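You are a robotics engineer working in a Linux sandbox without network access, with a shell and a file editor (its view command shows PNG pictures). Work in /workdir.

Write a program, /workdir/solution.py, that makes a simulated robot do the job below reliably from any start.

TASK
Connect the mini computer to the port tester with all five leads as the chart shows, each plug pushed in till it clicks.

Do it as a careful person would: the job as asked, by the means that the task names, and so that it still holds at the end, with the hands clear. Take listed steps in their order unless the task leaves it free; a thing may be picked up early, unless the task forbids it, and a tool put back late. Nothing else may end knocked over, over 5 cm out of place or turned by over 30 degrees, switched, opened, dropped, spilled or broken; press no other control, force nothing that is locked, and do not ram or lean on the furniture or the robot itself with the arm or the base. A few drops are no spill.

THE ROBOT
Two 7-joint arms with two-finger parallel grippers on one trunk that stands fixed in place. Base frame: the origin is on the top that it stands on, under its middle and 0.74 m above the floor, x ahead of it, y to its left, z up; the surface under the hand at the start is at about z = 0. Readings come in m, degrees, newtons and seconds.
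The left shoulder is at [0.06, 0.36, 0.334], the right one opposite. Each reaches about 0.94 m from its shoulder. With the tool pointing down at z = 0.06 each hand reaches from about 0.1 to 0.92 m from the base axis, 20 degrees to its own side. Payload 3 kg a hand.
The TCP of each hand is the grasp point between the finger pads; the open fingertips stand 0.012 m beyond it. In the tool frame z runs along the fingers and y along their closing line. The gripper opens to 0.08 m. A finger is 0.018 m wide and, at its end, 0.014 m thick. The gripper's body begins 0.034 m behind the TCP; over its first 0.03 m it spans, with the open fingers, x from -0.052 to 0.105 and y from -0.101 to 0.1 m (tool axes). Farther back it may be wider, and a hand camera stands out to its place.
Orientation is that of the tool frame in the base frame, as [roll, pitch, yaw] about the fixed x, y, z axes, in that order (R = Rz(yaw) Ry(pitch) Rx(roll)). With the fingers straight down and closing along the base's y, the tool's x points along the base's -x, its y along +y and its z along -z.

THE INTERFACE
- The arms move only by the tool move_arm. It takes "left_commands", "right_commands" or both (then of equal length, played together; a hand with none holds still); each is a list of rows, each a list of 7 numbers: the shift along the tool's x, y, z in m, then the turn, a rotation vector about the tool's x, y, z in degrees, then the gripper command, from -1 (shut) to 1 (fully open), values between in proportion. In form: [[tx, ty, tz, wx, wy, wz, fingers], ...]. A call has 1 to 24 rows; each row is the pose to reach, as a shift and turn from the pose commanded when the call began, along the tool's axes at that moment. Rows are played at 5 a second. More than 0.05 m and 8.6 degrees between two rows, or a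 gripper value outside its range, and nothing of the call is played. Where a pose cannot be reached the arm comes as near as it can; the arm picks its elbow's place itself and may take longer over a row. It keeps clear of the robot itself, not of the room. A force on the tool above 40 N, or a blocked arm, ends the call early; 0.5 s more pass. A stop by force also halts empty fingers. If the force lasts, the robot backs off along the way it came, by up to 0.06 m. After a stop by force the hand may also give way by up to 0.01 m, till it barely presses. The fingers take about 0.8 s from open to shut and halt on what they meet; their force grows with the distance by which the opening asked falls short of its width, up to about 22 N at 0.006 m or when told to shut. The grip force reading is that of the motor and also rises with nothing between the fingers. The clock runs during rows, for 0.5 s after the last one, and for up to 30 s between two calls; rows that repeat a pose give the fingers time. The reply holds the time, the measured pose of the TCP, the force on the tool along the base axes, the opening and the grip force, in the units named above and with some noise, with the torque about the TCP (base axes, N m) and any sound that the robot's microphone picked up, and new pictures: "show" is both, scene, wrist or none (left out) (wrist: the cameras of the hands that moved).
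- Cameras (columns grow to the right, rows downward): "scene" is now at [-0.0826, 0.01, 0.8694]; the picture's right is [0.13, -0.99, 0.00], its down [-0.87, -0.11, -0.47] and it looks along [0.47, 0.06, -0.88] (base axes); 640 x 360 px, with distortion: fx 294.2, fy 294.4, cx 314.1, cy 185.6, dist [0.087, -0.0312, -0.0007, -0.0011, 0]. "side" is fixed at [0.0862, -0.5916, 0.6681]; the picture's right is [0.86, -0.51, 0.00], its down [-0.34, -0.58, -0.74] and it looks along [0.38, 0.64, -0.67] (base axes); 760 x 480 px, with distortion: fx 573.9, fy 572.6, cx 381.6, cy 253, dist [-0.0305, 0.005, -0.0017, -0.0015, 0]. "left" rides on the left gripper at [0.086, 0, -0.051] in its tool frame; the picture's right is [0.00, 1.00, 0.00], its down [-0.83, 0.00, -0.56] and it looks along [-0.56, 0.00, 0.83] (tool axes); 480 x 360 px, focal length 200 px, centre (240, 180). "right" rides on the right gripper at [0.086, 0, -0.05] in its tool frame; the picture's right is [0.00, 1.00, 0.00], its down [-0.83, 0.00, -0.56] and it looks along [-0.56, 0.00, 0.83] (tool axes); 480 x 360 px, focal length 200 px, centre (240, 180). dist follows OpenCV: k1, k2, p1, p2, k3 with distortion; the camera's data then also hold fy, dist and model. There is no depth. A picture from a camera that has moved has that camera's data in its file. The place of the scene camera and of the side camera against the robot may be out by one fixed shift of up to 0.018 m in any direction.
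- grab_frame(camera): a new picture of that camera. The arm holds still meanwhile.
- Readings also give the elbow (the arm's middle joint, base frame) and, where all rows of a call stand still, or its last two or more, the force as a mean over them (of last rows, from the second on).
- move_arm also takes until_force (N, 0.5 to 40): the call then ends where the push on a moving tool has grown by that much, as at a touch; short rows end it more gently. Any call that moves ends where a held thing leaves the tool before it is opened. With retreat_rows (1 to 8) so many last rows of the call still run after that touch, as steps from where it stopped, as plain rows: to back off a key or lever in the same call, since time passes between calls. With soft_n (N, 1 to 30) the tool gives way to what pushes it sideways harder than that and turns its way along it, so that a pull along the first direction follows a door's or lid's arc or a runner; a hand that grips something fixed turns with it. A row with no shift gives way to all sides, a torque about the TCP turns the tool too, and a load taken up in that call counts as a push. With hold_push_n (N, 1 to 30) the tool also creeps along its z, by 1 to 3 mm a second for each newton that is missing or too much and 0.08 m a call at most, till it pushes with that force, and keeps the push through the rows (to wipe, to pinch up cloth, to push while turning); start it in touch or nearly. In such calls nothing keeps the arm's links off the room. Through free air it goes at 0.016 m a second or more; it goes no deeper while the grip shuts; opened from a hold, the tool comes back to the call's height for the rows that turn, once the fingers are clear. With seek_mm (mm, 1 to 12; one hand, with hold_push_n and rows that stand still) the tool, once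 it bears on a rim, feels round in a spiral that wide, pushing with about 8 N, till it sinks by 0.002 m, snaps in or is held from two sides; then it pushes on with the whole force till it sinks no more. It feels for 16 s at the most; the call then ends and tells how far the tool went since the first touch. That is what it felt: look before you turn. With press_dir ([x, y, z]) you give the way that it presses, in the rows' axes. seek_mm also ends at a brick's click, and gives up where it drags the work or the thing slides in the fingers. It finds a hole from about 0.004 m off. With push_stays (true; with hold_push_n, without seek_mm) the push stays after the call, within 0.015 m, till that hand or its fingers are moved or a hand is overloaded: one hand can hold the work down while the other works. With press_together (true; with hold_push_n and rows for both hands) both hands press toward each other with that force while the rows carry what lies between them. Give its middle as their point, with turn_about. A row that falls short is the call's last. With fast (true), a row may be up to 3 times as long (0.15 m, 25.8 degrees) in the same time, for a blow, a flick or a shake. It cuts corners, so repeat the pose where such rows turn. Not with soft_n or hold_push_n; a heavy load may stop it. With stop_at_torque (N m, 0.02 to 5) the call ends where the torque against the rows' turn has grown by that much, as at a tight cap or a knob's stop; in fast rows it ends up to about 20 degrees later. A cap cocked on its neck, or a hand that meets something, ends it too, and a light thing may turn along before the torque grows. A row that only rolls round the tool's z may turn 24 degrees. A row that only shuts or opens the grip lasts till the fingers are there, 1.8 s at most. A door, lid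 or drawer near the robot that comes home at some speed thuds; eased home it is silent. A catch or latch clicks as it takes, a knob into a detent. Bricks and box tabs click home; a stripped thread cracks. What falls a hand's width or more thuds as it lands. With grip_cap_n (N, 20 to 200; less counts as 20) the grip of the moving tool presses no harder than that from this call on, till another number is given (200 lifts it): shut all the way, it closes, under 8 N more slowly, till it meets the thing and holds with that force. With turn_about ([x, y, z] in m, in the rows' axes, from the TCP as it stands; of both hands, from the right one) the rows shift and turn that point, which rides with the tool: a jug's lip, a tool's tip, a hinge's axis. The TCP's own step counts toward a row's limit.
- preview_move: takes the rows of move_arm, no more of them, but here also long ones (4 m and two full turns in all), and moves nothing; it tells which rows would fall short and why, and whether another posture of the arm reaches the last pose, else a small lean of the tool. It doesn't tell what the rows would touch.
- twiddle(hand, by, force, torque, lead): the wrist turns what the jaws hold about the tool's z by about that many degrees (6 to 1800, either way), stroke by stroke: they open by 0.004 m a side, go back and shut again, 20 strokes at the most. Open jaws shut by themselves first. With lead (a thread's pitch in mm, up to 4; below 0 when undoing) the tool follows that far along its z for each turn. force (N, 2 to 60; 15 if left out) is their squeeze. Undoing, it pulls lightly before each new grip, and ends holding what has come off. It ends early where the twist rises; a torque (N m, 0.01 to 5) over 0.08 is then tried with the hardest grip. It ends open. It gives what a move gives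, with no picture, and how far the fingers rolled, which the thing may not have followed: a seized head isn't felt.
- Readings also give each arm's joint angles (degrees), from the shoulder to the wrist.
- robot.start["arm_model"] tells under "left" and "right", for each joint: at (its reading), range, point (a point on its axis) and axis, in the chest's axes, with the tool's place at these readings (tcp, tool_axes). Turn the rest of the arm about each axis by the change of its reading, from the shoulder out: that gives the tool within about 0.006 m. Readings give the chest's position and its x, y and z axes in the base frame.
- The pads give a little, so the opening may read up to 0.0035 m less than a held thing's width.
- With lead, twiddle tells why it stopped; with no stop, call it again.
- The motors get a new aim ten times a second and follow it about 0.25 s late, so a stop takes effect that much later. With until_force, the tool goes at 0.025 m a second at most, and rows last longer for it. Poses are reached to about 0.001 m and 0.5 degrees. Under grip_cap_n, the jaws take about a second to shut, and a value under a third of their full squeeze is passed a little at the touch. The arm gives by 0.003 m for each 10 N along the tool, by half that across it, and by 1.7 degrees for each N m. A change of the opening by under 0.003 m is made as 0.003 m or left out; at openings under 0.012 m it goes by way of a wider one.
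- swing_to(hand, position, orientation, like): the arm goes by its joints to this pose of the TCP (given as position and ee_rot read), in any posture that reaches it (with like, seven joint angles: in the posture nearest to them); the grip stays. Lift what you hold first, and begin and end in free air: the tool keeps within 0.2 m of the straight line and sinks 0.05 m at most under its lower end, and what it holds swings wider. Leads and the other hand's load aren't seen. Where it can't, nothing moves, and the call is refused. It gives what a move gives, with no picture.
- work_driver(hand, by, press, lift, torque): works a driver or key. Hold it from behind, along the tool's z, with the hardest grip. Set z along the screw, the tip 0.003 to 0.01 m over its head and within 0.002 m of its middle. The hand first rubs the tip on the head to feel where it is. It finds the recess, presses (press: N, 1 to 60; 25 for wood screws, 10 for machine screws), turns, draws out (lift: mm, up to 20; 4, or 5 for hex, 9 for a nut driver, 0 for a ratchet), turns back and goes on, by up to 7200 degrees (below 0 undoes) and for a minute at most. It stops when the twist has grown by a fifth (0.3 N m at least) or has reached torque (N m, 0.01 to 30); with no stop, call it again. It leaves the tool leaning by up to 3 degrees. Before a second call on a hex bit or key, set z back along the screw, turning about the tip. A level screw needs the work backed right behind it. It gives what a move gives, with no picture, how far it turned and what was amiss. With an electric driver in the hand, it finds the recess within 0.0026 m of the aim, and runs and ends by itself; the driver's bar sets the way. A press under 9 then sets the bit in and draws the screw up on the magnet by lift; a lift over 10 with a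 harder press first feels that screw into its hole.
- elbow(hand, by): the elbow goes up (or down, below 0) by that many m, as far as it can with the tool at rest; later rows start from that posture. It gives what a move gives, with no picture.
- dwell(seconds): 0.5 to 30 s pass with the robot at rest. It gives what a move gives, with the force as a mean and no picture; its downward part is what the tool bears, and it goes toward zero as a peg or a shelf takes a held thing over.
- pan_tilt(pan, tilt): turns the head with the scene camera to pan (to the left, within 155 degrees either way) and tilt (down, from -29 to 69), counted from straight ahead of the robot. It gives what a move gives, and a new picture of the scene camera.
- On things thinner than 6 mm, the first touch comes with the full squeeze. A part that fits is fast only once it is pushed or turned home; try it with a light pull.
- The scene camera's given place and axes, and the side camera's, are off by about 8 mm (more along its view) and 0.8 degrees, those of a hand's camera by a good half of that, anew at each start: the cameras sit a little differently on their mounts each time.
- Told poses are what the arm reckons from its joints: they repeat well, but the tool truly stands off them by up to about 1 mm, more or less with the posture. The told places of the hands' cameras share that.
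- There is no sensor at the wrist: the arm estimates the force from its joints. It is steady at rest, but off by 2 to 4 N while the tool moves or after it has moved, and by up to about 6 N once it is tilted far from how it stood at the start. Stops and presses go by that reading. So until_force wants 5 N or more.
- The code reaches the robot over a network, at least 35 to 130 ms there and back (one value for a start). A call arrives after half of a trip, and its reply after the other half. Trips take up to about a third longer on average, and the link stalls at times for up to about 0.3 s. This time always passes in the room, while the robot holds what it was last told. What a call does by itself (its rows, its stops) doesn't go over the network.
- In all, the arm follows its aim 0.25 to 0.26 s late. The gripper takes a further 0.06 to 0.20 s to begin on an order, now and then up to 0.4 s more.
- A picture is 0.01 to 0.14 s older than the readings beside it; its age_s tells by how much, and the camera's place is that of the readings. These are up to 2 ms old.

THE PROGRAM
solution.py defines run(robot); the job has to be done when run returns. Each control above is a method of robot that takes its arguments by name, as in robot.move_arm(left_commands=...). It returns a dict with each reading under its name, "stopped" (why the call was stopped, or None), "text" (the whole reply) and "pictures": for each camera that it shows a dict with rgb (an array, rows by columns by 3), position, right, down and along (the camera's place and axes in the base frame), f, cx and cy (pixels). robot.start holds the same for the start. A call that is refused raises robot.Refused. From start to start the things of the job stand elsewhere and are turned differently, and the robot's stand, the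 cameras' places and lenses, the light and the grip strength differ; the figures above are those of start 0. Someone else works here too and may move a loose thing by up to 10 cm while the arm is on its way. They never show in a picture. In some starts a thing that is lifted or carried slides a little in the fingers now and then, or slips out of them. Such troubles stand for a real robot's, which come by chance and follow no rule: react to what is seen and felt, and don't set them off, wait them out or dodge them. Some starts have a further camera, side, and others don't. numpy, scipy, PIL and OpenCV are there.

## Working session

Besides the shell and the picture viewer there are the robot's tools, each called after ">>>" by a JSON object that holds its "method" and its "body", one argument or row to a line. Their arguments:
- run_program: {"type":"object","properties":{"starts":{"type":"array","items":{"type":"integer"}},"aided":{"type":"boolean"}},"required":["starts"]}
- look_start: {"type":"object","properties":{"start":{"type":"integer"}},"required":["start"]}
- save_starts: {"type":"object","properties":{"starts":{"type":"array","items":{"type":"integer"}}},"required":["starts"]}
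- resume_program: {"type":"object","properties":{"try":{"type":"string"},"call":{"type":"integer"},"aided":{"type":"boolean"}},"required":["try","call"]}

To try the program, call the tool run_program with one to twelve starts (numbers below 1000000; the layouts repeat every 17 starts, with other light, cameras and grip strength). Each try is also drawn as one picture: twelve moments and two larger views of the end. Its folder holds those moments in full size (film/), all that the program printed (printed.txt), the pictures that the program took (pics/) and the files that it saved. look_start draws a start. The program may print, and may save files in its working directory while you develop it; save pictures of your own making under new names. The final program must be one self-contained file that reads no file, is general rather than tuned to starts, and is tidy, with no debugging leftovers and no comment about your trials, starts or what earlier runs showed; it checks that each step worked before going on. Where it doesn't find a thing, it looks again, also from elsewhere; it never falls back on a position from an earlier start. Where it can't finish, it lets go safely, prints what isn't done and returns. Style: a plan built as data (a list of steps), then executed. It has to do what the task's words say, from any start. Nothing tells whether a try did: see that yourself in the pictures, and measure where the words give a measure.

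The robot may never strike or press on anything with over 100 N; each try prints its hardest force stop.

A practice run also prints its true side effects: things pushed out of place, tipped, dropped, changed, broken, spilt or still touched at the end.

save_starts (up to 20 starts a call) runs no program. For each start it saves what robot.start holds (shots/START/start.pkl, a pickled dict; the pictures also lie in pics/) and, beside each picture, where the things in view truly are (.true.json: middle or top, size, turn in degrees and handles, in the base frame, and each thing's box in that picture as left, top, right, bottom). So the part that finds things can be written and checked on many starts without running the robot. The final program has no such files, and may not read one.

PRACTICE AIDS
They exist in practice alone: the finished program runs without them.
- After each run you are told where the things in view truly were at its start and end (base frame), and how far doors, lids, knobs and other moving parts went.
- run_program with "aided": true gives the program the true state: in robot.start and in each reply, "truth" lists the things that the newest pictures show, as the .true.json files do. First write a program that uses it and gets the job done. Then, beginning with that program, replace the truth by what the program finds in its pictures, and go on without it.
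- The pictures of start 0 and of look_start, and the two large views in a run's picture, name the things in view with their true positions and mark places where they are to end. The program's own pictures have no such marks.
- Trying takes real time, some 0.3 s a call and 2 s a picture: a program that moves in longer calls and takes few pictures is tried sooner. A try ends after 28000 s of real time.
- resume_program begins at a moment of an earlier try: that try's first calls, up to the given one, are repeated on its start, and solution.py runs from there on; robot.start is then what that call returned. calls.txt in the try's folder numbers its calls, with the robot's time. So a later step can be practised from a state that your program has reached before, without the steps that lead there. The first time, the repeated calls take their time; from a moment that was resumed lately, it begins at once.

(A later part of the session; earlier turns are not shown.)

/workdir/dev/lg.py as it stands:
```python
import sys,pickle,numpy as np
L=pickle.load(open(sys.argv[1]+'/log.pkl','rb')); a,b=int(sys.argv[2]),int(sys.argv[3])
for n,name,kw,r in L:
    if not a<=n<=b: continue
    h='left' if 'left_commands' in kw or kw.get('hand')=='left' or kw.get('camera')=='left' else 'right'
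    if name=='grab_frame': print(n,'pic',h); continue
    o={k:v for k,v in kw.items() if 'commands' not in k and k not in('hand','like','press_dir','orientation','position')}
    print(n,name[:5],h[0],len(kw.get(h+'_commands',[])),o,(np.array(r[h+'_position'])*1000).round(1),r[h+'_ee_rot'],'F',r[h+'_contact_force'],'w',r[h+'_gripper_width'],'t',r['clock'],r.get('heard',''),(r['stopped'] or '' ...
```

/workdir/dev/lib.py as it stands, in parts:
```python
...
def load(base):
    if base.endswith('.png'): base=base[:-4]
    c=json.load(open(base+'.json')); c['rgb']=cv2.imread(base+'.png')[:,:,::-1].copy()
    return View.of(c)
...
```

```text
truly, at the end (base frame, m): black lead middle [0.307, 0.094, 0.013]; black plug middle [0.427, 0.234, 0.03], turned -90.0 degrees; black plug middle [0.427, -0.026, 0.03], turned -90.0 degrees; blue lead middle [0.312, 0.06, 0.012]; blue plug middle [0.43, 0.199, 0.03], turned -90.0 degrees; blue plug middle [0.431, -0.098, 0.03], turned -90.0 degrees; white lead middle [0.342, 0.118, 0.012]; white plug middle [0.426, 0.163, 0.03], turned -90.0 degrees; white plug middle [0.427, 0.01, 0.03], turned -90.0 degrees; red lead middle [0.306, -0.003, 0.015]; red plug middle [0.427, 0.127, 0.03], turned -90.0 degrees; red plug middle [0.428, -0.134, 0.03], turned -90.0 degrees; green lead middle [0.292, 0.02, 0.013]; green plug middle [0.43, 0.091, 0.03], turned -90.0 degrees; green plug middle [0.43, -0.062, 0.03], turned -90.0 degrees
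  look c13 c lid 0.98 None 0.99 0.99 0.99 0.99 0.96
  look c15 t lid 1.00 None 0.98 0.99 0.99 0.99 0.96
  look c28 c lid 0.98 None 0.96 0.97 0.97 0.98 0.93
  look c30 t lid 0.99 None 0.97 0.98 0.98 0.98 0.93
#0 c40 white>t [ 371. -131.] h-96 s1.27 sweep 0.013 
#1 c60 white>t [ 339. -107.] h-77 s1.28 sweep 0.011 
#2 c83 black>c [324. 245.] h90 s0.91 shift 0.003 
#3 c103 white>t [320. -96.] h-70 s1.27 shift 0.003 
#4 c121 white>t [358. -92.] h-38 s1.27 shift 0.006 
#5 c137 white>t [374. -89.] h-17 s1.25 connect 0.000 
#6 c157 black>t [ 317. -205.] h-79 s0.97 connect 0.000 
#7 c179 black>c [307. 315.] h76 s0.96 connect 0.000 
#8 c201 green>t [ 274. -195.] h-92 s1.27 connect 0.000 
#9 c222 blue>t [ 236. -114.] h-103 s1.29 shift 0.003 
#10 c241 blue>t [ 267. -113.] h-84 s1.29 connect 0.000 
#11 c258 red>c [196. 230.] h93 s1.23 shift 0.004 
#12 c278 red>c [190. 217.] h106 s1.28 connect 0.000 
#13 c299 white>c [431. 368.] h73 s1.25 sweep 0.010 
#14 c318 white>c [360. 394.] h85 s1.27 connect 0.000 
#15 c336 blue>c [334. 335.] h74 s1.28 connect 0.000 
#16 c353 green>c [257. 327.] h81 s1.24 sweep 0.005 
#17 c373 green>c [282. 326.] h85 s1.30 connect 0.000 
#18 c389 red>t [ 224. -277.] h-89 s1.23 sweep 0.005 
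#19 c407 red>t [ 261. -257.] h-86 s1.20 shift 0.003 
#20 c426 red>t [ 291. -253.] h-70 s1.27 connect 0.000 
again c447 blue>t [ 0.1 -0.1 -0.3] [-2.7, 0.3, 1.6] 0
again c459 green>t [ 0.1  0.2 -0.2] [-3.1, -0.3, 1.2] 0
again c471 black>t [ 0.  -0.4 -0.9] [-3.8, -0.3, 2.2] 0
again c483 white>t [ 0.  -0.9  0.2] [-4.0, 0.0, 2.6] 0
again c496 green>c [ 0.  -0.2 -0.6] [-2.4, -5.4, -1.6] 0
again c506 blue>c [ 0.2 -0.3 -0.1] [-3.5, -2.7, -0.5] 0
again c516 white>c [ 0.2 -0.4 -0.3] [-4.0, -5.9, 2.4] 0
again c526 red>c [ 0.5 -0.2 -0.9] [-2.4, -2.5, 0.2] 0
again c536 black>c [0.1 0.4 0.1] [-3.4, -3.3, 1.7] 0
  look c541 c lid 0.92 None 0.53 0.66 0.00 0.51 0.45
  look c543 t lid 0.97 None 0.55 0.63 0.00 0.48 0.43
All five leads are connected.
real 1682 s {'swing_to': (24, 69), 'move_arm': (400, 1440), 'elbow': (48, 49), 'grab_frame': (73, 75)}

start 114: the program ran to its end; ended at 1312 s after 652 calls; force stops 0; side effects: none; picture: runs/016_start114/film.png
truly, at the start (base frame, m): black lead middle [0.278, -0.066, 0.002]; black plug middle [0.268, 0.185, 0.006], turned 3.0 degrees; black plug middle [0.283, -0.318, 0.006], turned -178.0 degrees; blue lead middle [0.242, 0.163, 0.005]; blue plug middle [0.312, 0.409, 0.007], turned -10.0 degrees; blue plug middle [0.19, -0.088, 0.007], turned 166.0 degrees; white lead middle [0.321, 0.033, 0.002]; white plug middle [0.335, 0.295, 0.006], turned -3.0 degrees; white plug middle [0.301, -0.229, 0.006], turned 177.0 degrees; red lead middle [0.206, -0.033, 0.002]; red plug middle [0.209, 0.219, 0.005], turned -1.0 degrees; red plug middle [0.201, -0.286, 0.005], turned 179.0 degrees; green lead middle [0.299, 0.139, 0.003]; green plug middle [0.232, 0.39, 0.005], turned 7.0 degrees; green plug middle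 [0.342, -0.115, 0.005], turned -179.0 degrees; wiring chart middle [0.614, 0.056, 0.158], turned -89.0 degrees
truly, at the end (base frame, m): black lead middle [0.258, 0.089, 0.016]; black plug middle [0.377, 0.234, 0.03], turned -90.0 degrees; black plug middle [0.377, -0.026, 0.03], turned -90.0 degrees; blue lead middle [0.259, 0.056, 0.015]; blue plug middle [0.381, 0.198, 0.03], turned -90.0 degrees; blue plug middle [0.381, -0.098, 0.03], turned -90.0 degrees; white lead middle [0.262, 0.037, 0.012]; white plug middle [0.376, 0.162, 0.03], turned -90.0 degrees; white plug middle [0.376, 0.01, 0.03], turned -90.0 degrees; red lead middle [0.26, -0.011, 0.014]; red plug middle [0.378, 0.126, 0.03], turned -90.0 degrees; red plug middle [0.377, -0.134, 0.03], turned -90.0 degrees; green lead middle [0.265, 0.058, 0.014]; green plug middle [0.38, 0.09, 0.03], turned -90.0 degrees; green plug middle [0.38, -0.062, 0.03], turned -90.0 degrees
  look c14 c lid 0.98 None 0.98 0.98 0.98 0.98 0.94
  look c18 t lid 0.99 None 0.98 0.98 0.99 0.99 0.96
  look c32 c lid 0.98 None 0.97 0.97 0.98 0.98 0.92
  look c34 t lid 0.99 None 0.97 0.97 0.98 0.98 0.94
#0 c43 green>t [ 342. -108.] h-89 s1.29 sweep 0.016 
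#1 c65 white>c [334. 280.] h82 s1.27 sweep 0.021 
#2 c82 white>c [292. 301.] h61 s1.26 shift 0.003 
#3 c98 white>c [318. 268.] h22 s1.25 connect 0.000 
#4 c118 white>t [ 293. -204.] h-75 s1.29 shift 0.004 
#5 c136 green>t [ 326. -104.] h-65 s1.02 sweep 0.029 other
#6 c159 green>t [ 263. -122.] h-47 s1.29 shift 0.003 
#7 c175 green>t [ 301. -123.] h-45 s1.29 shift 0.005 
#8 c191 green>t [ 306. -103.] h-23 s1.29 connect 0.000 
#9 c213 black>c [229. 170.] h75 s0.87 shift 0.003 
#10 c233 red>c [209. 213.] h84 s1.29 shift 0.003 
#11 c252 blue>t [185. -84.] h-95 s1.29 shift 0.003 
#12 c270 red>c [178. 221.] h103 s1.27 connect 0.000 
#13 c290 black>c [155. 158.] h99 s0.99 connect 0.000 
#14 c311 black>t [ 250. -186.] h-78 s0.93 shift 0.004 
#15 c328 black>t [ 304. -138.] h-43 s0.93 sweep 0.005 
#16 c348 black>t [ 281. -130.] h-42 s0.94 connect 0.000 
#17 c367 blue>t [ 148. -105.] h-118 s1.28 connect 0.000 
#18 c388 white>t [ 306. -232.] h-53 s1.26 connect 0.000 
#19 c412 blue>c [278. 319.] h70 s1.29 shift 0.003 
#20 c428 blue>c [295. 314.] h47 s1.28 connect 0.000 
#21 c444 green>c [240. 358.] h88 s1.21 sweep 0.009 
#22 c463 green>c [283. 367.] h85 s1.30 connect 0.000 
#23 c482 red>t [ 199. -266.] h-84 s1.19 sweep 0.005 
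#24 c500 red>t [ 246. -257.] h-78 s1.19 tow 0.007 
#25 c519 red>t [ 249. -241.] h-65 s1.18 tow 0.009 
#26 c541 red>t [ 239. -186.] h-50 s1.29 connect 0.000 
again c560 white>t [-0.1  0.3 -0.1] [-2.1, 0.7, 1.4] 0
again c570 blue>t [ 0.1 -0.1  0. ] [-4.0, -1.5, 2.7] 0
again c580 black>t [0.2 0.1 0.1] [-4.7, 1.4, 3.8] 0
again c590 green>t [ 0.2 -0.4  0. ] [-1.4, 1.6, 3.1] 0
again c603 green>c [-0.2 -0.1 -0.1] [-2.5, 0.9, -0.9] 0
again c613 blue>c [ 0.2  0.2 -0.3] [-2.3, 1.0, -2.5] 0
again c623 black>c [-0.2  0.4 -0.1] [-4.3, 0.3, -1.1] 0
again c633 red>c [0.1 0.2 0. ] [-1.4, 1.8, -2.0] 0
again c643 white>c [0.2 0.  0. ] [-4.5, -1.1, -1.7] 0
  look c648 c lid 0.94 None 0.52 0.72 0.00 0.55 0.43
  look c650 t lid 0.95 None 0.53 0.70 0.00 0.50 0.39
All five leads are connected.
real 2094 s {'swing_to': (34, 98), 'move_arm': (485, 1802), 'elbow': (42, 48), 'grab_frame': (91, 95)}

start 115: the program ran to its end; ended at 1621 s after 810 calls; force stops 0; side effects: none; picture: runs/016_start115/film.png
truly, at the start (base frame, m): black lead middle [0.321, 0.202, 0.002]; black plug middle [0.314, 0.454, 0.006], turned 1.0 degrees; black plug middle [0.327, -0.05, 0.006], turned -178.0 degrees; blue lead middle [0.211, 0.065, 0.002]; blue plug middle [0.165, 0.322, 0.007], turned 10.0 degrees; blue plug middle [0.254, -0.193, 0.007], turned -170.0 degrees; white lead middle [0.375, 0.185, 0.002]; white plug middle [0.359, 0.448, 0.006], turned 3.0 degrees; white plug middle [0.387, -0.078, 0.006], turned -177.0 degrees; red lead middle [0.267, 0.17, 0.002]; red plug middle [0.263, 0.422, 0.005], turned 1.0 degrees; red plug middle [0.269, -0.083, 0.005], turned -179.0 degrees; green lead middle [0.339, 0.079, 0.002]; green plug middle [0.35, 0.34, 0.005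], turned -3.0 degrees; green plug middle [0.325, -0.182, 0.005], turned 177.0 degrees; wiring chart middle [0.669, 0.169, 0.158], turned -89.0 degrees
truly, at the end (base frame, m): black lead middle [0.318, 0.176, 0.015]; black plug middle [0.426, 0.334, 0.031], turned -89.0 degrees; black plug middle [0.427, 0.074, 0.03], turned -90.0 degrees; blue lead middle [0.317, 0.128, 0.016]; blue plug middle [0.43, 0.299, 0.03], turned -90.0 degrees; blue plug middle [0.431, 0.002, 0.03], turned -90.0 degrees; white lead middle [0.312, 0.149, 0.012]; white plug middle [0.426, 0.263, 0.03], turned -90.0 degrees; white plug middle [0.426, 0.11, 0.03], turned -90.0 degrees; red lead middle [0.306, 0.092, 0.014]; red plug middle [0.427, 0.227, 0.03], turned -90.0 degrees; red plug middle [0.428, -0.034, 0.03], turned -90.0 degrees; green lead middle [0.321, 0.12, 0.02]; green plug middle [0.43, 0.191, 0.03], turned -90.0 degrees; green plug middle [0.43, 0.038, 0.03], turned -90.0 degrees
3 c306 black>c [308. 419.] h79 s0.84 sweep 0.021 
#14 c327 white>c [312. 385.] h62 s1.26 connect 0.027 
Trying again, as the fingers came down on something.
  look c335 c lid 0.95 None 0.98 0.98 0.98 0.98 0.44
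  look c337 t lid 0.97 None 0.97 0.97 0.00 0.51 0.97
#15 c341 red>c [263. 377.] h85 s1.22 sweep 0.017 
Trying again, as the lead resists.
  look c353 c lid 0.92 None 0.97 0.98 0.98 0.98 0.43
  look c355 t lid 0.97 None 0.97 0.97 0.00 0.51 0.96
#16 c359 red>c [263. 376.] h86 s1.22 sweep 0.025 
#17 c375 black>c [304. 414.] h86 s0.91 connect 0.027 
Trying again, as the fingers came down on something.
  look c384 c lid 0.95 None 0.98 0.98 0.98 0.98 0.46
  look c386 t lid 0.97 None 0.96 0.97 0.00 0.52 0.95
#18 c392 red>c [286. 357.] h94 s1.25 shift 0.004 
Trying again, as the fingers came down on something.
  look c400 c lid 0.93 None 0.97 0.97 0.98 0.98 0.43
  look c403 t lid 0.98 None 0.96 0.97 0.00 0.52 0.95
#19 c412 red>c [286. 357.] h94 s1.25 shift 0.012 
#20 c430 red>c [232. 336.] h114 s1.18 tow 0.008 
#21 c454 red>c [257. 279.] h114 s1.27 connect 0.000 
#22 c473 black>c [303. 416.] h88 s0.95 sweep 0.030 
#23 c495 black>t [190. -54.] h-122 s0.92 connect 0.000 
#24 c515 green>t [305. -77.] h-110 s1.27 connect 0.000 
#25 c537 blue>c [167. 316.] h100 s1.24 tow 0.009 
#26 c560 blue>c [202. 224.] h103 s1.28 connect 0.000 
#27 c581 blue>t [ 257. -130.] h-88 s1.28 connect 0.000 
#28 c604 white>c [304. 380.] h93 s1.26 sweep 0.024 
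#29 c624 white>c [304. 380.] h93 s1.26 connect 0.011 
#30 c642 black>c [275. 472.] h65 s0.91 tow 0.027 
#31 c659 black>c [254. 324.] h98 s0.90 tow 0.010 
#32 c680 black>c [269. 258.] h145 s0.91 shift 0.003 
#33 c698 black>c [253. 273.] h140 s0.91 connect 0.004 
again c718 white>c [0.1 0.1 0. ] [-2.8, 1.2, 1.2] 0
again c728 blue>c [ 0.3  0.5 -0.3] [-4.0, 1.0, 1.4] 0
again c738 red>c [ 0.5  0.4 -0.2] [-3.0, 1.7, 0.6] 0
again c748 green>c [ 0.2 -0.1 -0.2] [-4.5, 2.8, 1.0] 0
again c761 blue>t [ 0.3 -0.1  0.1] [-5.8, 1.4, 2.6] 0
again c771 green>t [ 0.2 -0.4 -0.3] [-5.1, -0.6, 2.7] 0
again c781 black>t [ 0.1  0.3 -0.1] [-5.2, 2.2, 1.8] 0
again c791 red>t [0.  0.2 0. ] [-3.3, 0.9, 1.3] 0
again c801 white>t [-0.1  0.4 -0.2] [-5.7, 1.7, 2.4] 0
  look c806 c lid 0.94 (array([2., 0., 0.]), np.float64(0.0)) 0.52 0.70 0.00 0.47 0.45
The computer has moved.
  look c808 t lid 0.95 None 0.56 0.57 0.00 0.47 0.43
All five leads are connected.
real 2379 s {'swing_to': (37, 105), 'move_arm': (581, 2018), 'elbow': (69, 64), 'grab_frame': (123, 114)}

start 112: the program ran to its end; ended at 1124 s after 568 calls; force stops 0; side effects: none; picture: runs/016_start112/film.png
truly, at the start (base frame, m): black lead middle [0.275, -0.054, 0.002]; black plug middle [0.244, 0.195, 0.006], turned 6.0 degrees; black plug middle [0.3, -0.304, 0.006], turned -174.0 degrees; blue lead middle [0.209, 0.113, 0.002]; blue plug middle [0.19, 0.374, 0.007], turned 4.0 degrees; blue plug middle [0.224, -0.148, 0.007], turned -176.0 degrees; white lead middle [0.347, -0.008, 0.002]; white plug middle [0.352, 0.256, 0.006], turned -1.0 degrees; white plug middle [0.339, -0.271, 0.006], turned 179.0 degrees; red lead middle [0.263, 0.032, 0.003]; red plug middle [0.262, 0.282, 0.005],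 turned 8.0 degrees; red plug middle [0.255, -0.219, 0.005], turned 179.0 degrees; green lead middle [0.392, 0.145, 0.002]; green plug middle [0.394, 0.406, 0.005], turned -1.0 degrees; green plug middle [0.387, -0.116, 0.005], turned 179.0 degrees; port tester middle [0.491, -0.062, 0.039], turned -90.0 degrees
truly, at the end (base frame, m): black lead middle [0.313, 0.088, 0.012]; black plug middle [0.427, 0.234, 0.03], turned -90.0 degrees; black plug middle [0.427, -0.026, 0.03], turned -90.0 degrees; blue lead middle [0.313, 0.064, 0.016]; blue plug middle [0.43, 0.198, 0.03], turned -90.0 degrees; blue plug middle [0.431, -0.098, 0.03], turned -90.0 degrees; white lead middle [0.305, 0.039, 0.014]; white plug middle [0.426, 0.162, 0.03], turned -90.0 degrees; white plug middle [0.426, 0.01, 0.03], turned -90.0 degrees; red lead middle [0.306, 0.001, 0.018]; red plug middle [0.427, 0.126, 0.03], turned -89.0 degrees; red plug middle [0.428, -0.134, 0.03], turned -90.0 degrees; green lead middle [0.337, 0.066, 0.018]; green plug middle [0.43, 0.09, 0.03], turned -90.0 degrees; green plug middle [0.43, -0.062, 0.03], turned -90.0 degrees
  look c14 c lid 0.98 None 0.97 0.98 0.98 0.98 0.94
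  look c17 t lid 1.00 None 0.97 0.98 0.98 0.98 0.97
  look c31 c lid 0.98 None 0.97 0.99 0.98 0.98 0.95
  look c33 t lid 1.00 None 0.96 0.98 0.97 0.98 0.94
#0 c43 green>t [ 386. -110.] h-91 s1.26 sweep 0.013 
Trying again, as the lead resists.
  look c58 c lid 0.94 None 0.96 0.98 0.98 0.98 0.96
  look c60 t lid 0.97 None 0.98 0.98 0.98 0.98 0.97
#1 c70 white>c [353. 250.] h88 s1.24 shift 0.003 
#2 c89 green>t [ 332. -131.] h-92 s1.25 sweep 0.017 
#3 c109 white>c [319. 274.] h102 s1.25 connect 0.000 
#4 c130 green>t [ 310. -136.] h-89 s1.27 shift 0.004 
#5 c149 green>c [380. 276.] h71 s1.28 shift 0.004 
#6 c164 red>c [263. 278.] h96 s1.22 shift 0.003 
#7 c182 red>c [298. 280.] h78 s1.28 connect 0.000 
#8 c203 black>c [245. 190.] h96 s0.82 connect 0.000 
#9 c225 black>t [ 282. -185.] h-78 s0.90 shift 0.003 
#10 c243 black>t [ 337. -130.] h-30 s0.88 connect 0.000 
#11 c264 blue>t [ 223. -142.] h-85 s1.28 tow 0.015 other
#12 c289 blue>t [212. -19.] h-68 s1.19 shift 0.004 
#13 c307 blue>t [334. -66.] h-36 s1.26 connect 0.000 
#14 c328 green>t [ 148. -106.] h-129 s1.26 connect 0.000 
#15 c346 blue>c [207. 319.] h96 s1.24 sweep 0.006 
#16 c365 green>c [366. 352.] h96 s1.28 sweep 0.005 
#17 c384 green>c [356. 351.] h83 s1.28 connect 0.000 
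#18 c404 white>t [ 332. -267.] h-66 s1.24 connect 0.000 
#19 c427 blue>c [293. 343.] h94 s1.28 connect 0.000 
#20 c449 red>t [ 254. -227.] h-87 s1.26 connect 0.000 
again c470 white>t [-0.1  0.3 -0.2] [-2.8, 0.0, -0.2] 0
again c482 green>t [ 0.3  0.5 -0.5] [-2.6, 0.7, 0.2] 0
again c494 blue>t [ 0.3 -0.5 -0.5] [-2.4, -0.3, 0.5] 0
again c506 black>t [-0.1  0.4 -0.1] [-2.0, -0.4, 0.6] 0
again c519 blue>c [ 0.5  0.4 -0.5] [-4.5, -1.6, 2.5] 0
again c529 green>c [ 0.2  0.1 -0.6] [-2.4, 2.2, 0.7] 0
again c539 black>c [ 0.1 -0.1 -0.4] [-2.9, -0.7, 1.3] 0
again c549 red>c [ 0.3  0.2 -0.3] [-3.1, 2.2, -0.1] 0
again c559 white>c [ 0.2  0.8 -0.3] [-3.0, 3.2, -0.4] 0
  look c564 c lid 0.91 None 0.49 0.59 0.00 0.53 0.46
  look c566 t lid 0.97 None 0.51 0.60 0.00 0.49 0.38
All five leads are connected.
real 1762 s {'swing_to': (34, 89), 'move_arm': (408, 1503), 'elbow': (49, 45), 'grab_frame': (77, 75)}
```

```bash
cd /workdir; grep -v "look c" runs/016_start102/printed.txt | head -48 | cut -c1-90; python - <<'E'
import pickle
L=pickle.load(open('runs/016_start102/log.pkl','rb')); last=None
for n,name,kw,r in L:
    if name=='grab_frame':
        now=[(t['centre'],t['yaw'],t['tilt'],t['foot_top_z']) for t in r.get('truth',[]) if t['name']=='red plug']
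        if len(now)==2 and now!=last: print(n,now); last=now
E
```

```text
#0 c40 white>t [ 405. -139.] h-69 s1.27 sweep 0.014 
#1 c63 black>c [398. 292.] h105 s0.93 sweep 0.018 
#2 c83 black>c [376. 291.] h96 s0.95 shift 0.003 
#3 c101 white>t [ 353. -132.] h-60 s1.28 sweep 0.016 
#4 c124 black>c [392. 294.] h72 s0.99 shift 0.005 
#5 c143 white>t [ 326. -138.] h-50 s1.28 shift 0.004 
Trying again, as the fingers came down on something.
#6 c161 white>t [ 326. -139.] h-51 s1.28 shift 0.011 
#7 c180 white>t [348. -89.] h-11 s1.27 connect 0.000 
#8 c201 black>t [ 295. -149.] h-72 s0.89 shift 0.003 
#9 c221 black>c [393. 296.] h74 s0.99 shift 0.012 
#10 c241 black>t [ 242. -132.] h-110 s0.91 shift 0.004 
#11 c260 black>c [393. 311.] h77 s0.97 shift 0.008 
#12 c280 black>t [ 229. -129.] h-116 s0.94 connect 0.000 
#13 c301 blue>t [208. -72.] h-99 s1.28 connect 0.000 
#14 c323 green>c [206. 228.] h100 s1.27 connect 0.000 
#15 c342 black>c [398. 350.] h87 s0.96 connect 0.000 
#16 c363 white>c [336. 348.] h80 s1.26 sweep 0.006 
#17 c391 white>c [337. 348.] h80 s1.25 connect 0.000 
#18 c409 blue>c [283. 317.] h75 s1.29 shift 0.002 
#19 c425 blue>c [301. 309.] h65 s1.28 connect 0.000 
#20 c446 green>t [ 306. -289.] h-73 s1.26 connect 0.000 
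#21 c475 red>c [364. 248.] h47 s0.80 sweep 0.005 
Trying again, as the lead resists.
#22 c513 red>c [322. 260.] h77 s0.80 connect 0.000 
Trying again, as the plug stood on its edge.
#23 c554 red>c [298. 268.] h88 s0.81 connect 0.002 
Trying again, as the plug stood on its edge.
#24 c592 red>c [279. 267.] h99 s0.80 shift 0.002 
Trying again, as the plug stood on its edge.
#25 c639 red>c [252. 250.] h116 s0.80 connect 0.004 
Trying again, as the plug stood on its edge.
#26 c680 red>t [ 354. -236.] h-75 s0.78 shift 0.002 
Trying again, as the plug stood on its edge.
#27 c718 red>t [ 365. -256.] h-77 s0.80 connect 0.000 
Trying again, as the plug stood on its edge.
#28 c756 red>t [ 380. -253.] h-73 s0.82 connect 0.002 
Trying again, as the plug stood on its edge.
#29 c794 red>t [ 395. -251.] h-70 s0.81 connect 0.004 
Trying again, as the plug stood on its edge.
#30 c836 red>c [251. 228.] h103 s0.82 shift 0.004 
Trying again, as the plug stood on its edge.
#31 c878 red>c [220. 224.] h122 s0.83 connect 0.006 
Trying again, as the plug stood on its edge.
#32 c910 red>c [200. 212.] h132 s0.79 shift 0.006 
Trying again, as the plug stood on its edge.
#33 c942 red>c [178. 189.] h147 s0.82 tow 0.007 
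#34 c963 red>c [202. 171.] h152 s1.26 connect 0.008 
4 [([0.401, 0.218, 0.009], -57.0, 90, [0.0, 0.017]), ([0.382, -0.259, 0.005], 176.0, 90, [0.0, 0.009])]
57 [([0.401, 0.222, 0.008], -72.0, 90, [0.0, 0.016]), ([0.364, -0.224, 0.008], 5.0, 90, [0.0, 0.016])]
79 [([0.376, 0.22, 0.008], 113.0, 90, [0.0, 0.016]), ([0.364, -0.224, 0.008], 11.0, 90, [0.0, 0.016])]
95 [([0.387, 0.253, 0.008], -68.0, 90, [0.0, 0.016]), ([0.354, -0.216, 0.008], -79.0, 90, [0.0, 0.016])]
116 [([0.365, 0.241, 0.008], -179.0, 90, [0.0, 0.016]), ([0.357, -0.211, 0.008], -11.0, 90, [0.0, 0.016])]
137 [([0.366, 0.242, 0.008], -160.0, 90, [0.0, 0.016]), ([0.359, -0.215, 0.008], -54.0, 90, [0.0, 0.016])]
151 [([0.366, 0.242, 0.008], -160.0, 90, [0.0, 0.016]), ([0.359, -0.215, 0.008], -55.0, 90, [0.0, 0.016])]
175 [([0.366, 0.242, 0.008], -176.0, 90, [0.0, 0.016]), ([0.359, -0.216, 0.008], -24.0, 90, [0.0, 0.016])]
194 [([0.366, 0.242, 0.008], -177.0, 90, [0.0, 0.016]), ([0.359, -0.216, 0.008], -48.0, 90, [0.0, 0.016])]
215 [([0.365, 0.242, 0.008], 172.0, 90, [0.0, 0.016]), ([0.359, -0.216, 0.008], -23.0, 90, [0.0, 0.016])]
234 [([0.365, 0.242, 0.008], 174.0, 90, [0.0, 0.016]), ([0.359, -0.216, 0.008], -11.0, 90, [0.0, 0.016])]
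253 [([0.365, 0.242, 0.008], -176.0, 90, [0.0, 0.016]), ([0.361, -0.224, 0.008], -83.0, 90, [0.0, 0.016])]
273 [([0.365, 0.242, 0.008], -170.0, 90, [0.0, 0.016]), ([0.361, -0.224, 0.008], -76.0, 90, [0.0, 0.016])]
295 [([0.367, 0.252, 0.008], -179.0, 90, [0.0, 0.016]), ([0.363, -0.234, 0.008], -82.0, 90, [0.0, 0.016])]
316 [([0.367, 0.252, 0.008], 180.0, 90, [0.0, 0.016]), ([0.363, -0.234, 0.008], -84.0, 90, [0.0, 0.016])]
357 [([0.361, 0.249, 0.008], 147.0, 90, [0.0, 0.016]), ([0.363, -0.234, 0.008], -46.0, 90, [0.0, 0.016])]
405 [([0.361, 0.249, 0.008], 148.0, 90, [0.0, 0.016]), ([0.363, -0.234, 0.008], -46.0, 90, [0.0, 0.016])]
421 [([0.361, 0.249, 0.008], 148.0, 90, [0.0, 0.016]), ([0.363, -0.234, 0.008], -56.0, 90, [0.0, 0.016])]
492 [([0.32, 0.26, 0.008], -73.0, 90, [0.0, 0.016]), ([0.364, -0.237, 0.008], -61.0, 90, [0.0, 0.016])]
527 [([0.295, 0.268, 0.008], -86.0, 90, [0.0, 0.016]), ([0.361, -0.232, 0.008], -70.0, 90, [0.0, 0.016])]
569 [([0.277, 0.266, 0.008], -72.0, 90, [0.0, 0.016]), ([0.36, -0.232, 0.008], -103.0, 90, [0.0, 0.016])]
607 [([0.25, 0.25, 0.008], 11.0, 90, [0.0, 0.016]), ([0.359, -0.236, 0.008], -52.0, 90, [0.0, 0.016])]
654 [([0.233, 0.246, 0.008], -13.0, 90, [0.0, 0.016]), ([0.356, -0.234, 0.008], -109.0, 90, [0.0, 0.016])]
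695 [([0.244, 0.237, 0.008], -37.0, 90, [0.0, 0.016]), ([0.366, -0.254, 0.008], -145.0, 90, [0.0, 0.016])]
733 [([0.245, 0.237, 0.008], -28.0, 90, [0.0, 0.016]), ([0.382, -0.25, 0.008], -106.0, 90, [0.0, 0.016])]
771 [([0.246, 0.235, 0.008], -30.0, 90, [0.0, 0.016]), ([0.397, -0.248, 0.008], -141.0, 90, [0.0, 0.016])]
809 [([0.249, 0.228, 0.008], -36.0, 90, [0.0, 0.016]), ([0.408, -0.253, 0.008], -139.0, 90, [0.0, 0.016])]
851 [([0.219, 0.222, 0.008], -3.0, 90, [0.0, 0.016]), ([0.404, -0.247, 0.008], -108.0, 90, [0.0, 0.016])]
893 [([0.204, 0.214, 0.008], 5.0, 90, [0.0, 0.016]), ([0.402, -0.247, 0.008], -107.0, 90, [0.0, 0.016])]
926 [([0.178, 0.188, 0.008], 41.0, 90, [0.0, 0.016]), ([0.401, -0.245, 0.008], -124.0, 90, [0.0, 0.016])]
959 [([0.198, 0.175, 0.005], 63.0, 88, [0.0, 0.01]), ([0.414, -0.249, 0.005], -156.0, 90, [0.0, 0.009])]
978 [([0.428, 0.126, 0.03], -90.0, 91, [0.025, 0.035]), ([0.414, -0.25, 0.005], -158.0, 90, [0.0, 0.009])]
997 [([0.427, 0.126, 0.03], -90.0, 90, [0.025, 0.035]), ([0.386, -0.255, 0.005], -175.0, 90, [0.0, 0.009])]
1013 [([0.427, 0.126, 0.03], -90.0, 90, [0.025, 0.035]), ([0.371, -0.26, 0.005], 179.0, 90, [0.0, 0.009])]
1031 [([0.427, 0.126, 0.03], -90.0, 90, [0.025, 0.035]), ([0.373, -0.278, 0.005], 180.0, 90, [0.0, 0.009])]
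```

```bash
cd /workdir && python dev/lg.py runs/016_start104 263 309 | cut -c1-190
```

```text
263 move_ r 3 {} [217.5  95.6 115.2] [-180.0, 11.9, -91.3] F [-0.6, -0.6, 0.0] w 0.0312 t 542.1    
264 move_ r 3 {} [217.5  96.   59.3] [179.9, 12.3, -91.3] F [-0.3, -1.8, -0.7] w 0.0312 t 543.4    
265 move_ r 8 {'until_force': 8} [217.1  95.8  29. ] [179.9, 11.8, -91.3] F [0.6, -0.1, 0.8] w 0.0312 t 545.6    
266 move_ r 12 {'until_force': 6} [217.2  95.7  14.7] [180.0, 11.8, -91.3] F [0.9, -1.1, -0.2] w 0.0312 t 548.6    
267 move_ r 2 {} [217.2  95.6  14.7] [179.9, 12.3, -91.3] F [0.3, -1.0, 0.6] w 0.0142 t 549.8    
268 move_ r 16 {'until_force': 10} [372.6  98.8  70.3] [-179.9, 14.3, -179.8] F [-1.0, -0.6, -1.9] w 0.014 t 559.0    
269 move_ r 10 {'until_force': 8} [390.4  98.6  37.5] [-179.9, 14.3, 179.8] F [0.2, -0.3, -1.3] w 0.014 t 561.7    
270 move_ r 12 {'until_force': 6} [405.3  98.5  36.8] [179.6, 14.3, -179.9] F [-0.7, -1.7, -1.3] w 0.014 t 565.0  in row 12 (right hand): the force on the tool changed by as much as was aske
271 move_ r 5 {'hold_push_n': 28, 'seek_mm': 4} [408.6  97.4  36.4] [178.9, 13.5, -178.5] F [-0.5, 0.5, -1.2] w 0.014 t 575.5  in row 5 (right hand): it sank and bears again, or is held from
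272 move_ r 12 {'hold_push_n': 28} [410.4  97.4  35.2] [179.1, 13.0, -178.2] F [-25.3, -7.5, 2.3] w 0.014 t 578.5    
273 move_ r 5 {'hold_push_n': 3} [410.2  97.4  35.1] [178.9, 13.5, -178.3] F [-2.6, -0.7, -2.9] w 0.0138 t 580.2    
274 move_ r 12 {'hold_push_n': 28} [414.2  97.8  38.5] [178.9, 12.3, -178.5] F [-26.5, -7.2, 11.9] w 0.014 t 583.2    
275 move_ r 5 {'hold_push_n': 3} [414.   97.8  38.4] [178.7, 13.4, -178.7] F [-3.1, -3.3, 6.0] w 0.014 t 584.8    
276 move_ r 19 {'hold_push_n': 28} [415.1  97.8  38.5] [178.9, 12.6, -178.3] F [-24.2, -5.9, 4.8] w 0.014 t 589.2    
277 move_ r 5 {'hold_push_n': 3} [415.   97.8  38.4] [178.5, 13.2, -178.7] F [-2.9, -1.1, 3.4] w 0.014 t 590.8    
278 move_ r 12 {'hold_push_n': 28} [422.9  98.   37.2] [179.0, 12.8, -178.5] F [-19.9, -2.8, 2.9] w 0.0144 t 593.8    
279 move_ r 5 {'hold_push_n': 3} [422.9  97.9  37.1] [178.9, 13.4, -178.4] F [-3.8, 2.0, -1.0] w 0.0144 t 595.5    
280 move_ r 18 {'until_force': 28} [393.   97.9  37.2] [179.8, 14.3, 179.7] F [0.3, -0.8, -2.4] w 0.0142 t 599.7    
281 move_ r 10 {'until_force': 6} [407.5  98.8  35.6] [179.8, 14.3, -179.8] F [-0.1, -1.7, -1.0] w 0.0142 t 602.3    
282 move_ r 5 {'hold_push_n': 28, 'seek_mm': 6} [426.   98.1  37.4] [179.7, 10.8, -180.0] F [-1.3, 0.2, 0.1] w 0.0142 t 609.1  in row 5 (right hand): the force on the tool passed its limit a
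283 move_ r 12 {'hold_push_n': 28} [426.   98.3  37.6] [-179.9, 10.6, -179.8] F [-27.1, -7.0, 6.8] w 0.0144 t 612.1    
284 move_ r 5 {'hold_push_n': 3} [425.9  98.3  37.5] [179.8, 11.0, -180.0] F [-3.1, 0.2, -0.2] w 0.0144 t 613.7    
285 move_ r 12 {'hold_push_n': 28} [426.8  98.3  38. ] [-179.9, 5.3, -179.9] F [-2.7, -0.7, -0.7] w 0.0144 t 615.9  in row 8 (right hand): the force on the tool passed its limit at 40 N (the
286 move_ r 19 {'hold_push_n': 28} [427.   98.6  37.9] [-179.7, 4.2, -179.7] F [-29.6, -8.4, 7.1] w 0.0144 t 620.3    
287 move_ r 5 {'hold_push_n': 3} [426.9  98.6  37.8] [-179.7, 5.0, -179.9] F [-4.0, -0.9, 0.3] w 0.0144 t 621.9    
288 move_ r 12 {'hold_push_n': 28} [427.   98.4  37.4] [-179.6, 4.6, -179.7] F [-25.8, -6.9, 4.6] w 0.0144 t 624.9    
289 move_ r 5 {'hold_push_n': 3} [427.   98.4  37.3] [-179.7, 5.2, -179.9] F [-2.7, 0.2, -2.6] w 0.0144 t 626.5    
290 move_ r 20 {'until_force': 28} [393.7  98.8  38.3] [179.7, 14.1, 180.0] F [0.3, 0.1, -1.3] w 0.0144 t 631.1    
291 move_ r 10 {'until_force': 6} [407.2  98.2  39.1] [179.7, 14.6, -180.0] F [-0.2, -0.1, -1.7] w 0.0144 t 633.8    
292 move_ r 5 {'hold_push_n': 28, 'seek_mm': 9} [425.8  98.   35.9] [-180.0, 9.9, -179.9] F [-1.6, 1.4, -1.9] w 0.0144 t 639.4  in row 5 (right hand): it sank and bears again, or is held fro
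293 move_ r 12 {'hold_push_n': 28} [425.9  98.2  36. ] [-179.8, 9.8, -179.8] F [-28.5, -8.1, 6.8] w 0.0144 t 642.4    
294 move_ r 5 {'hold_push_n': 3} [425.8  98.1  35.9] [-180.0, 10.2, -179.9] F [-1.0, -0.4, -0.6] w 0.0144 t 644.0    
295 move_ r 12 {'hold_push_n': 28} [426.3  98.4  35.1] [-179.7, 8.7, -179.9] F [-26.5, -7.9, 5.2] w 0.0144 t 647.1    
296 move_ r 5 {'hold_push_n': 3} [426.1  98.3  35. ] [-179.9, 9.6, -179.9] F [-4.9, -1.6, -1.2] w 0.0144 t 648.7    
297 move_ r 19 {'hold_push_n': 28} [426.2  98.4  35.1] [-179.6, 9.1, -179.6] F [-27.8, -7.7, 3.1] w 0.0144 t 653.1    
298 move_ r 5 {'hold_push_n': 3} [426.1  98.3  35. ] [-179.8, 9.6, -179.8] F [-2.1, -0.1, -3.1] w 0.0144 t 654.7    
299 move_ r 12 {'hold_push_n': 28} [426.   98.4  35. ] [-179.6, 9.8, -179.7] F [-25.0, -6.3, 0.2] w 0.0144 t 657.8    
300 move_ r 5 {'hold_push_n': 3} [425.9  98.3  34.9] [-179.9, 10.3, -179.8] F [-3.9, 0.2, -5.1] w 0.0144 t 659.5    
301 move_ r 19 {'until_force': 28} [393.4  98.5  38.6] [179.9, 14.4, -179.9] F [0.2, -0.1, -0.6] w 0.0144 t 663.9    
302 move_ r 16 {'until_force': 10} [216.8  95.3  34.8] [179.8, 12.4, -90.7] F [-0.9, 0.0, -1.3] w 0.0144 t 674.3    
303 move_ r 8 {'until_force': 6} [217.6  95.1  14.5] [179.8, 12.4, -90.7] F [-0.4, -0.9, -0.6] w 0.0144 t 676.6    
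304 move_ r 2 {} [217.6  95.1  14.5] [179.8, 12.4, -90.7] F [-0.4, -1.0, -0.7] w 0.0216 t 678.0    
305 move_ r 11 {'until_force': 6} [217.5  95.4  99.6] [179.8, 12.4, -90.7] F [0.7, -1.7, -1.3] w 0.0214 t 682.0    
306 move_ r 1 {} [217.2  95.  115.4] [179.8, 12.4, -90.7] F [-0.2, -0.5, -1.2] w 0.0214 t 682.8    
307 move_ r 14 {} [400.5  61.9 158.1] [179.9, 12.1, 179.7] F [0.5, -0.4, -1.2] w 0.0214 t 686.2    
308 elbow r 0 {'by': 0.2} [400.5  61.9 158.2] [179.9, 12.1, 179.7] F [0.6, -0.5, -1.0] w 0.0214 t 687.1    
309 pic right
```

```bash
cd /workdir; ls; wc -l src/*.py; cat mk.sh; cat dev/ed.py
```

```text
__pycache__
dev
mk.sh
pics
runs
shots
solution.py
src
src_009
src_015
start0
v
  164 src/a_head.py
  119 src/b_panel.py
  213 src/c_leads.py
   58 src/d_room.py
  171 src/e_arm.py
  282 src/f_plan.py
  341 src/g_job.py
 1348 total
#!/bin/sh
cd /workdir; cat src/*.py dev/watch.py dev/${1:-x_main}.py > solution.py; python -m py_compile solution.py
def sub(f,a,b,n=1):
    s=open(f).read(); assert s.count(a)==n,(f,a,s.count(a)); open(f,'w').write(s.replace(a,b))
A,B,C,D,E_,F,G=['/workdir/src/'+x for x in ('a_head.py','b_panel.py','c_leads.py','d_room.py','e_arm.py','f_plan.py','g_job.py')]
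```

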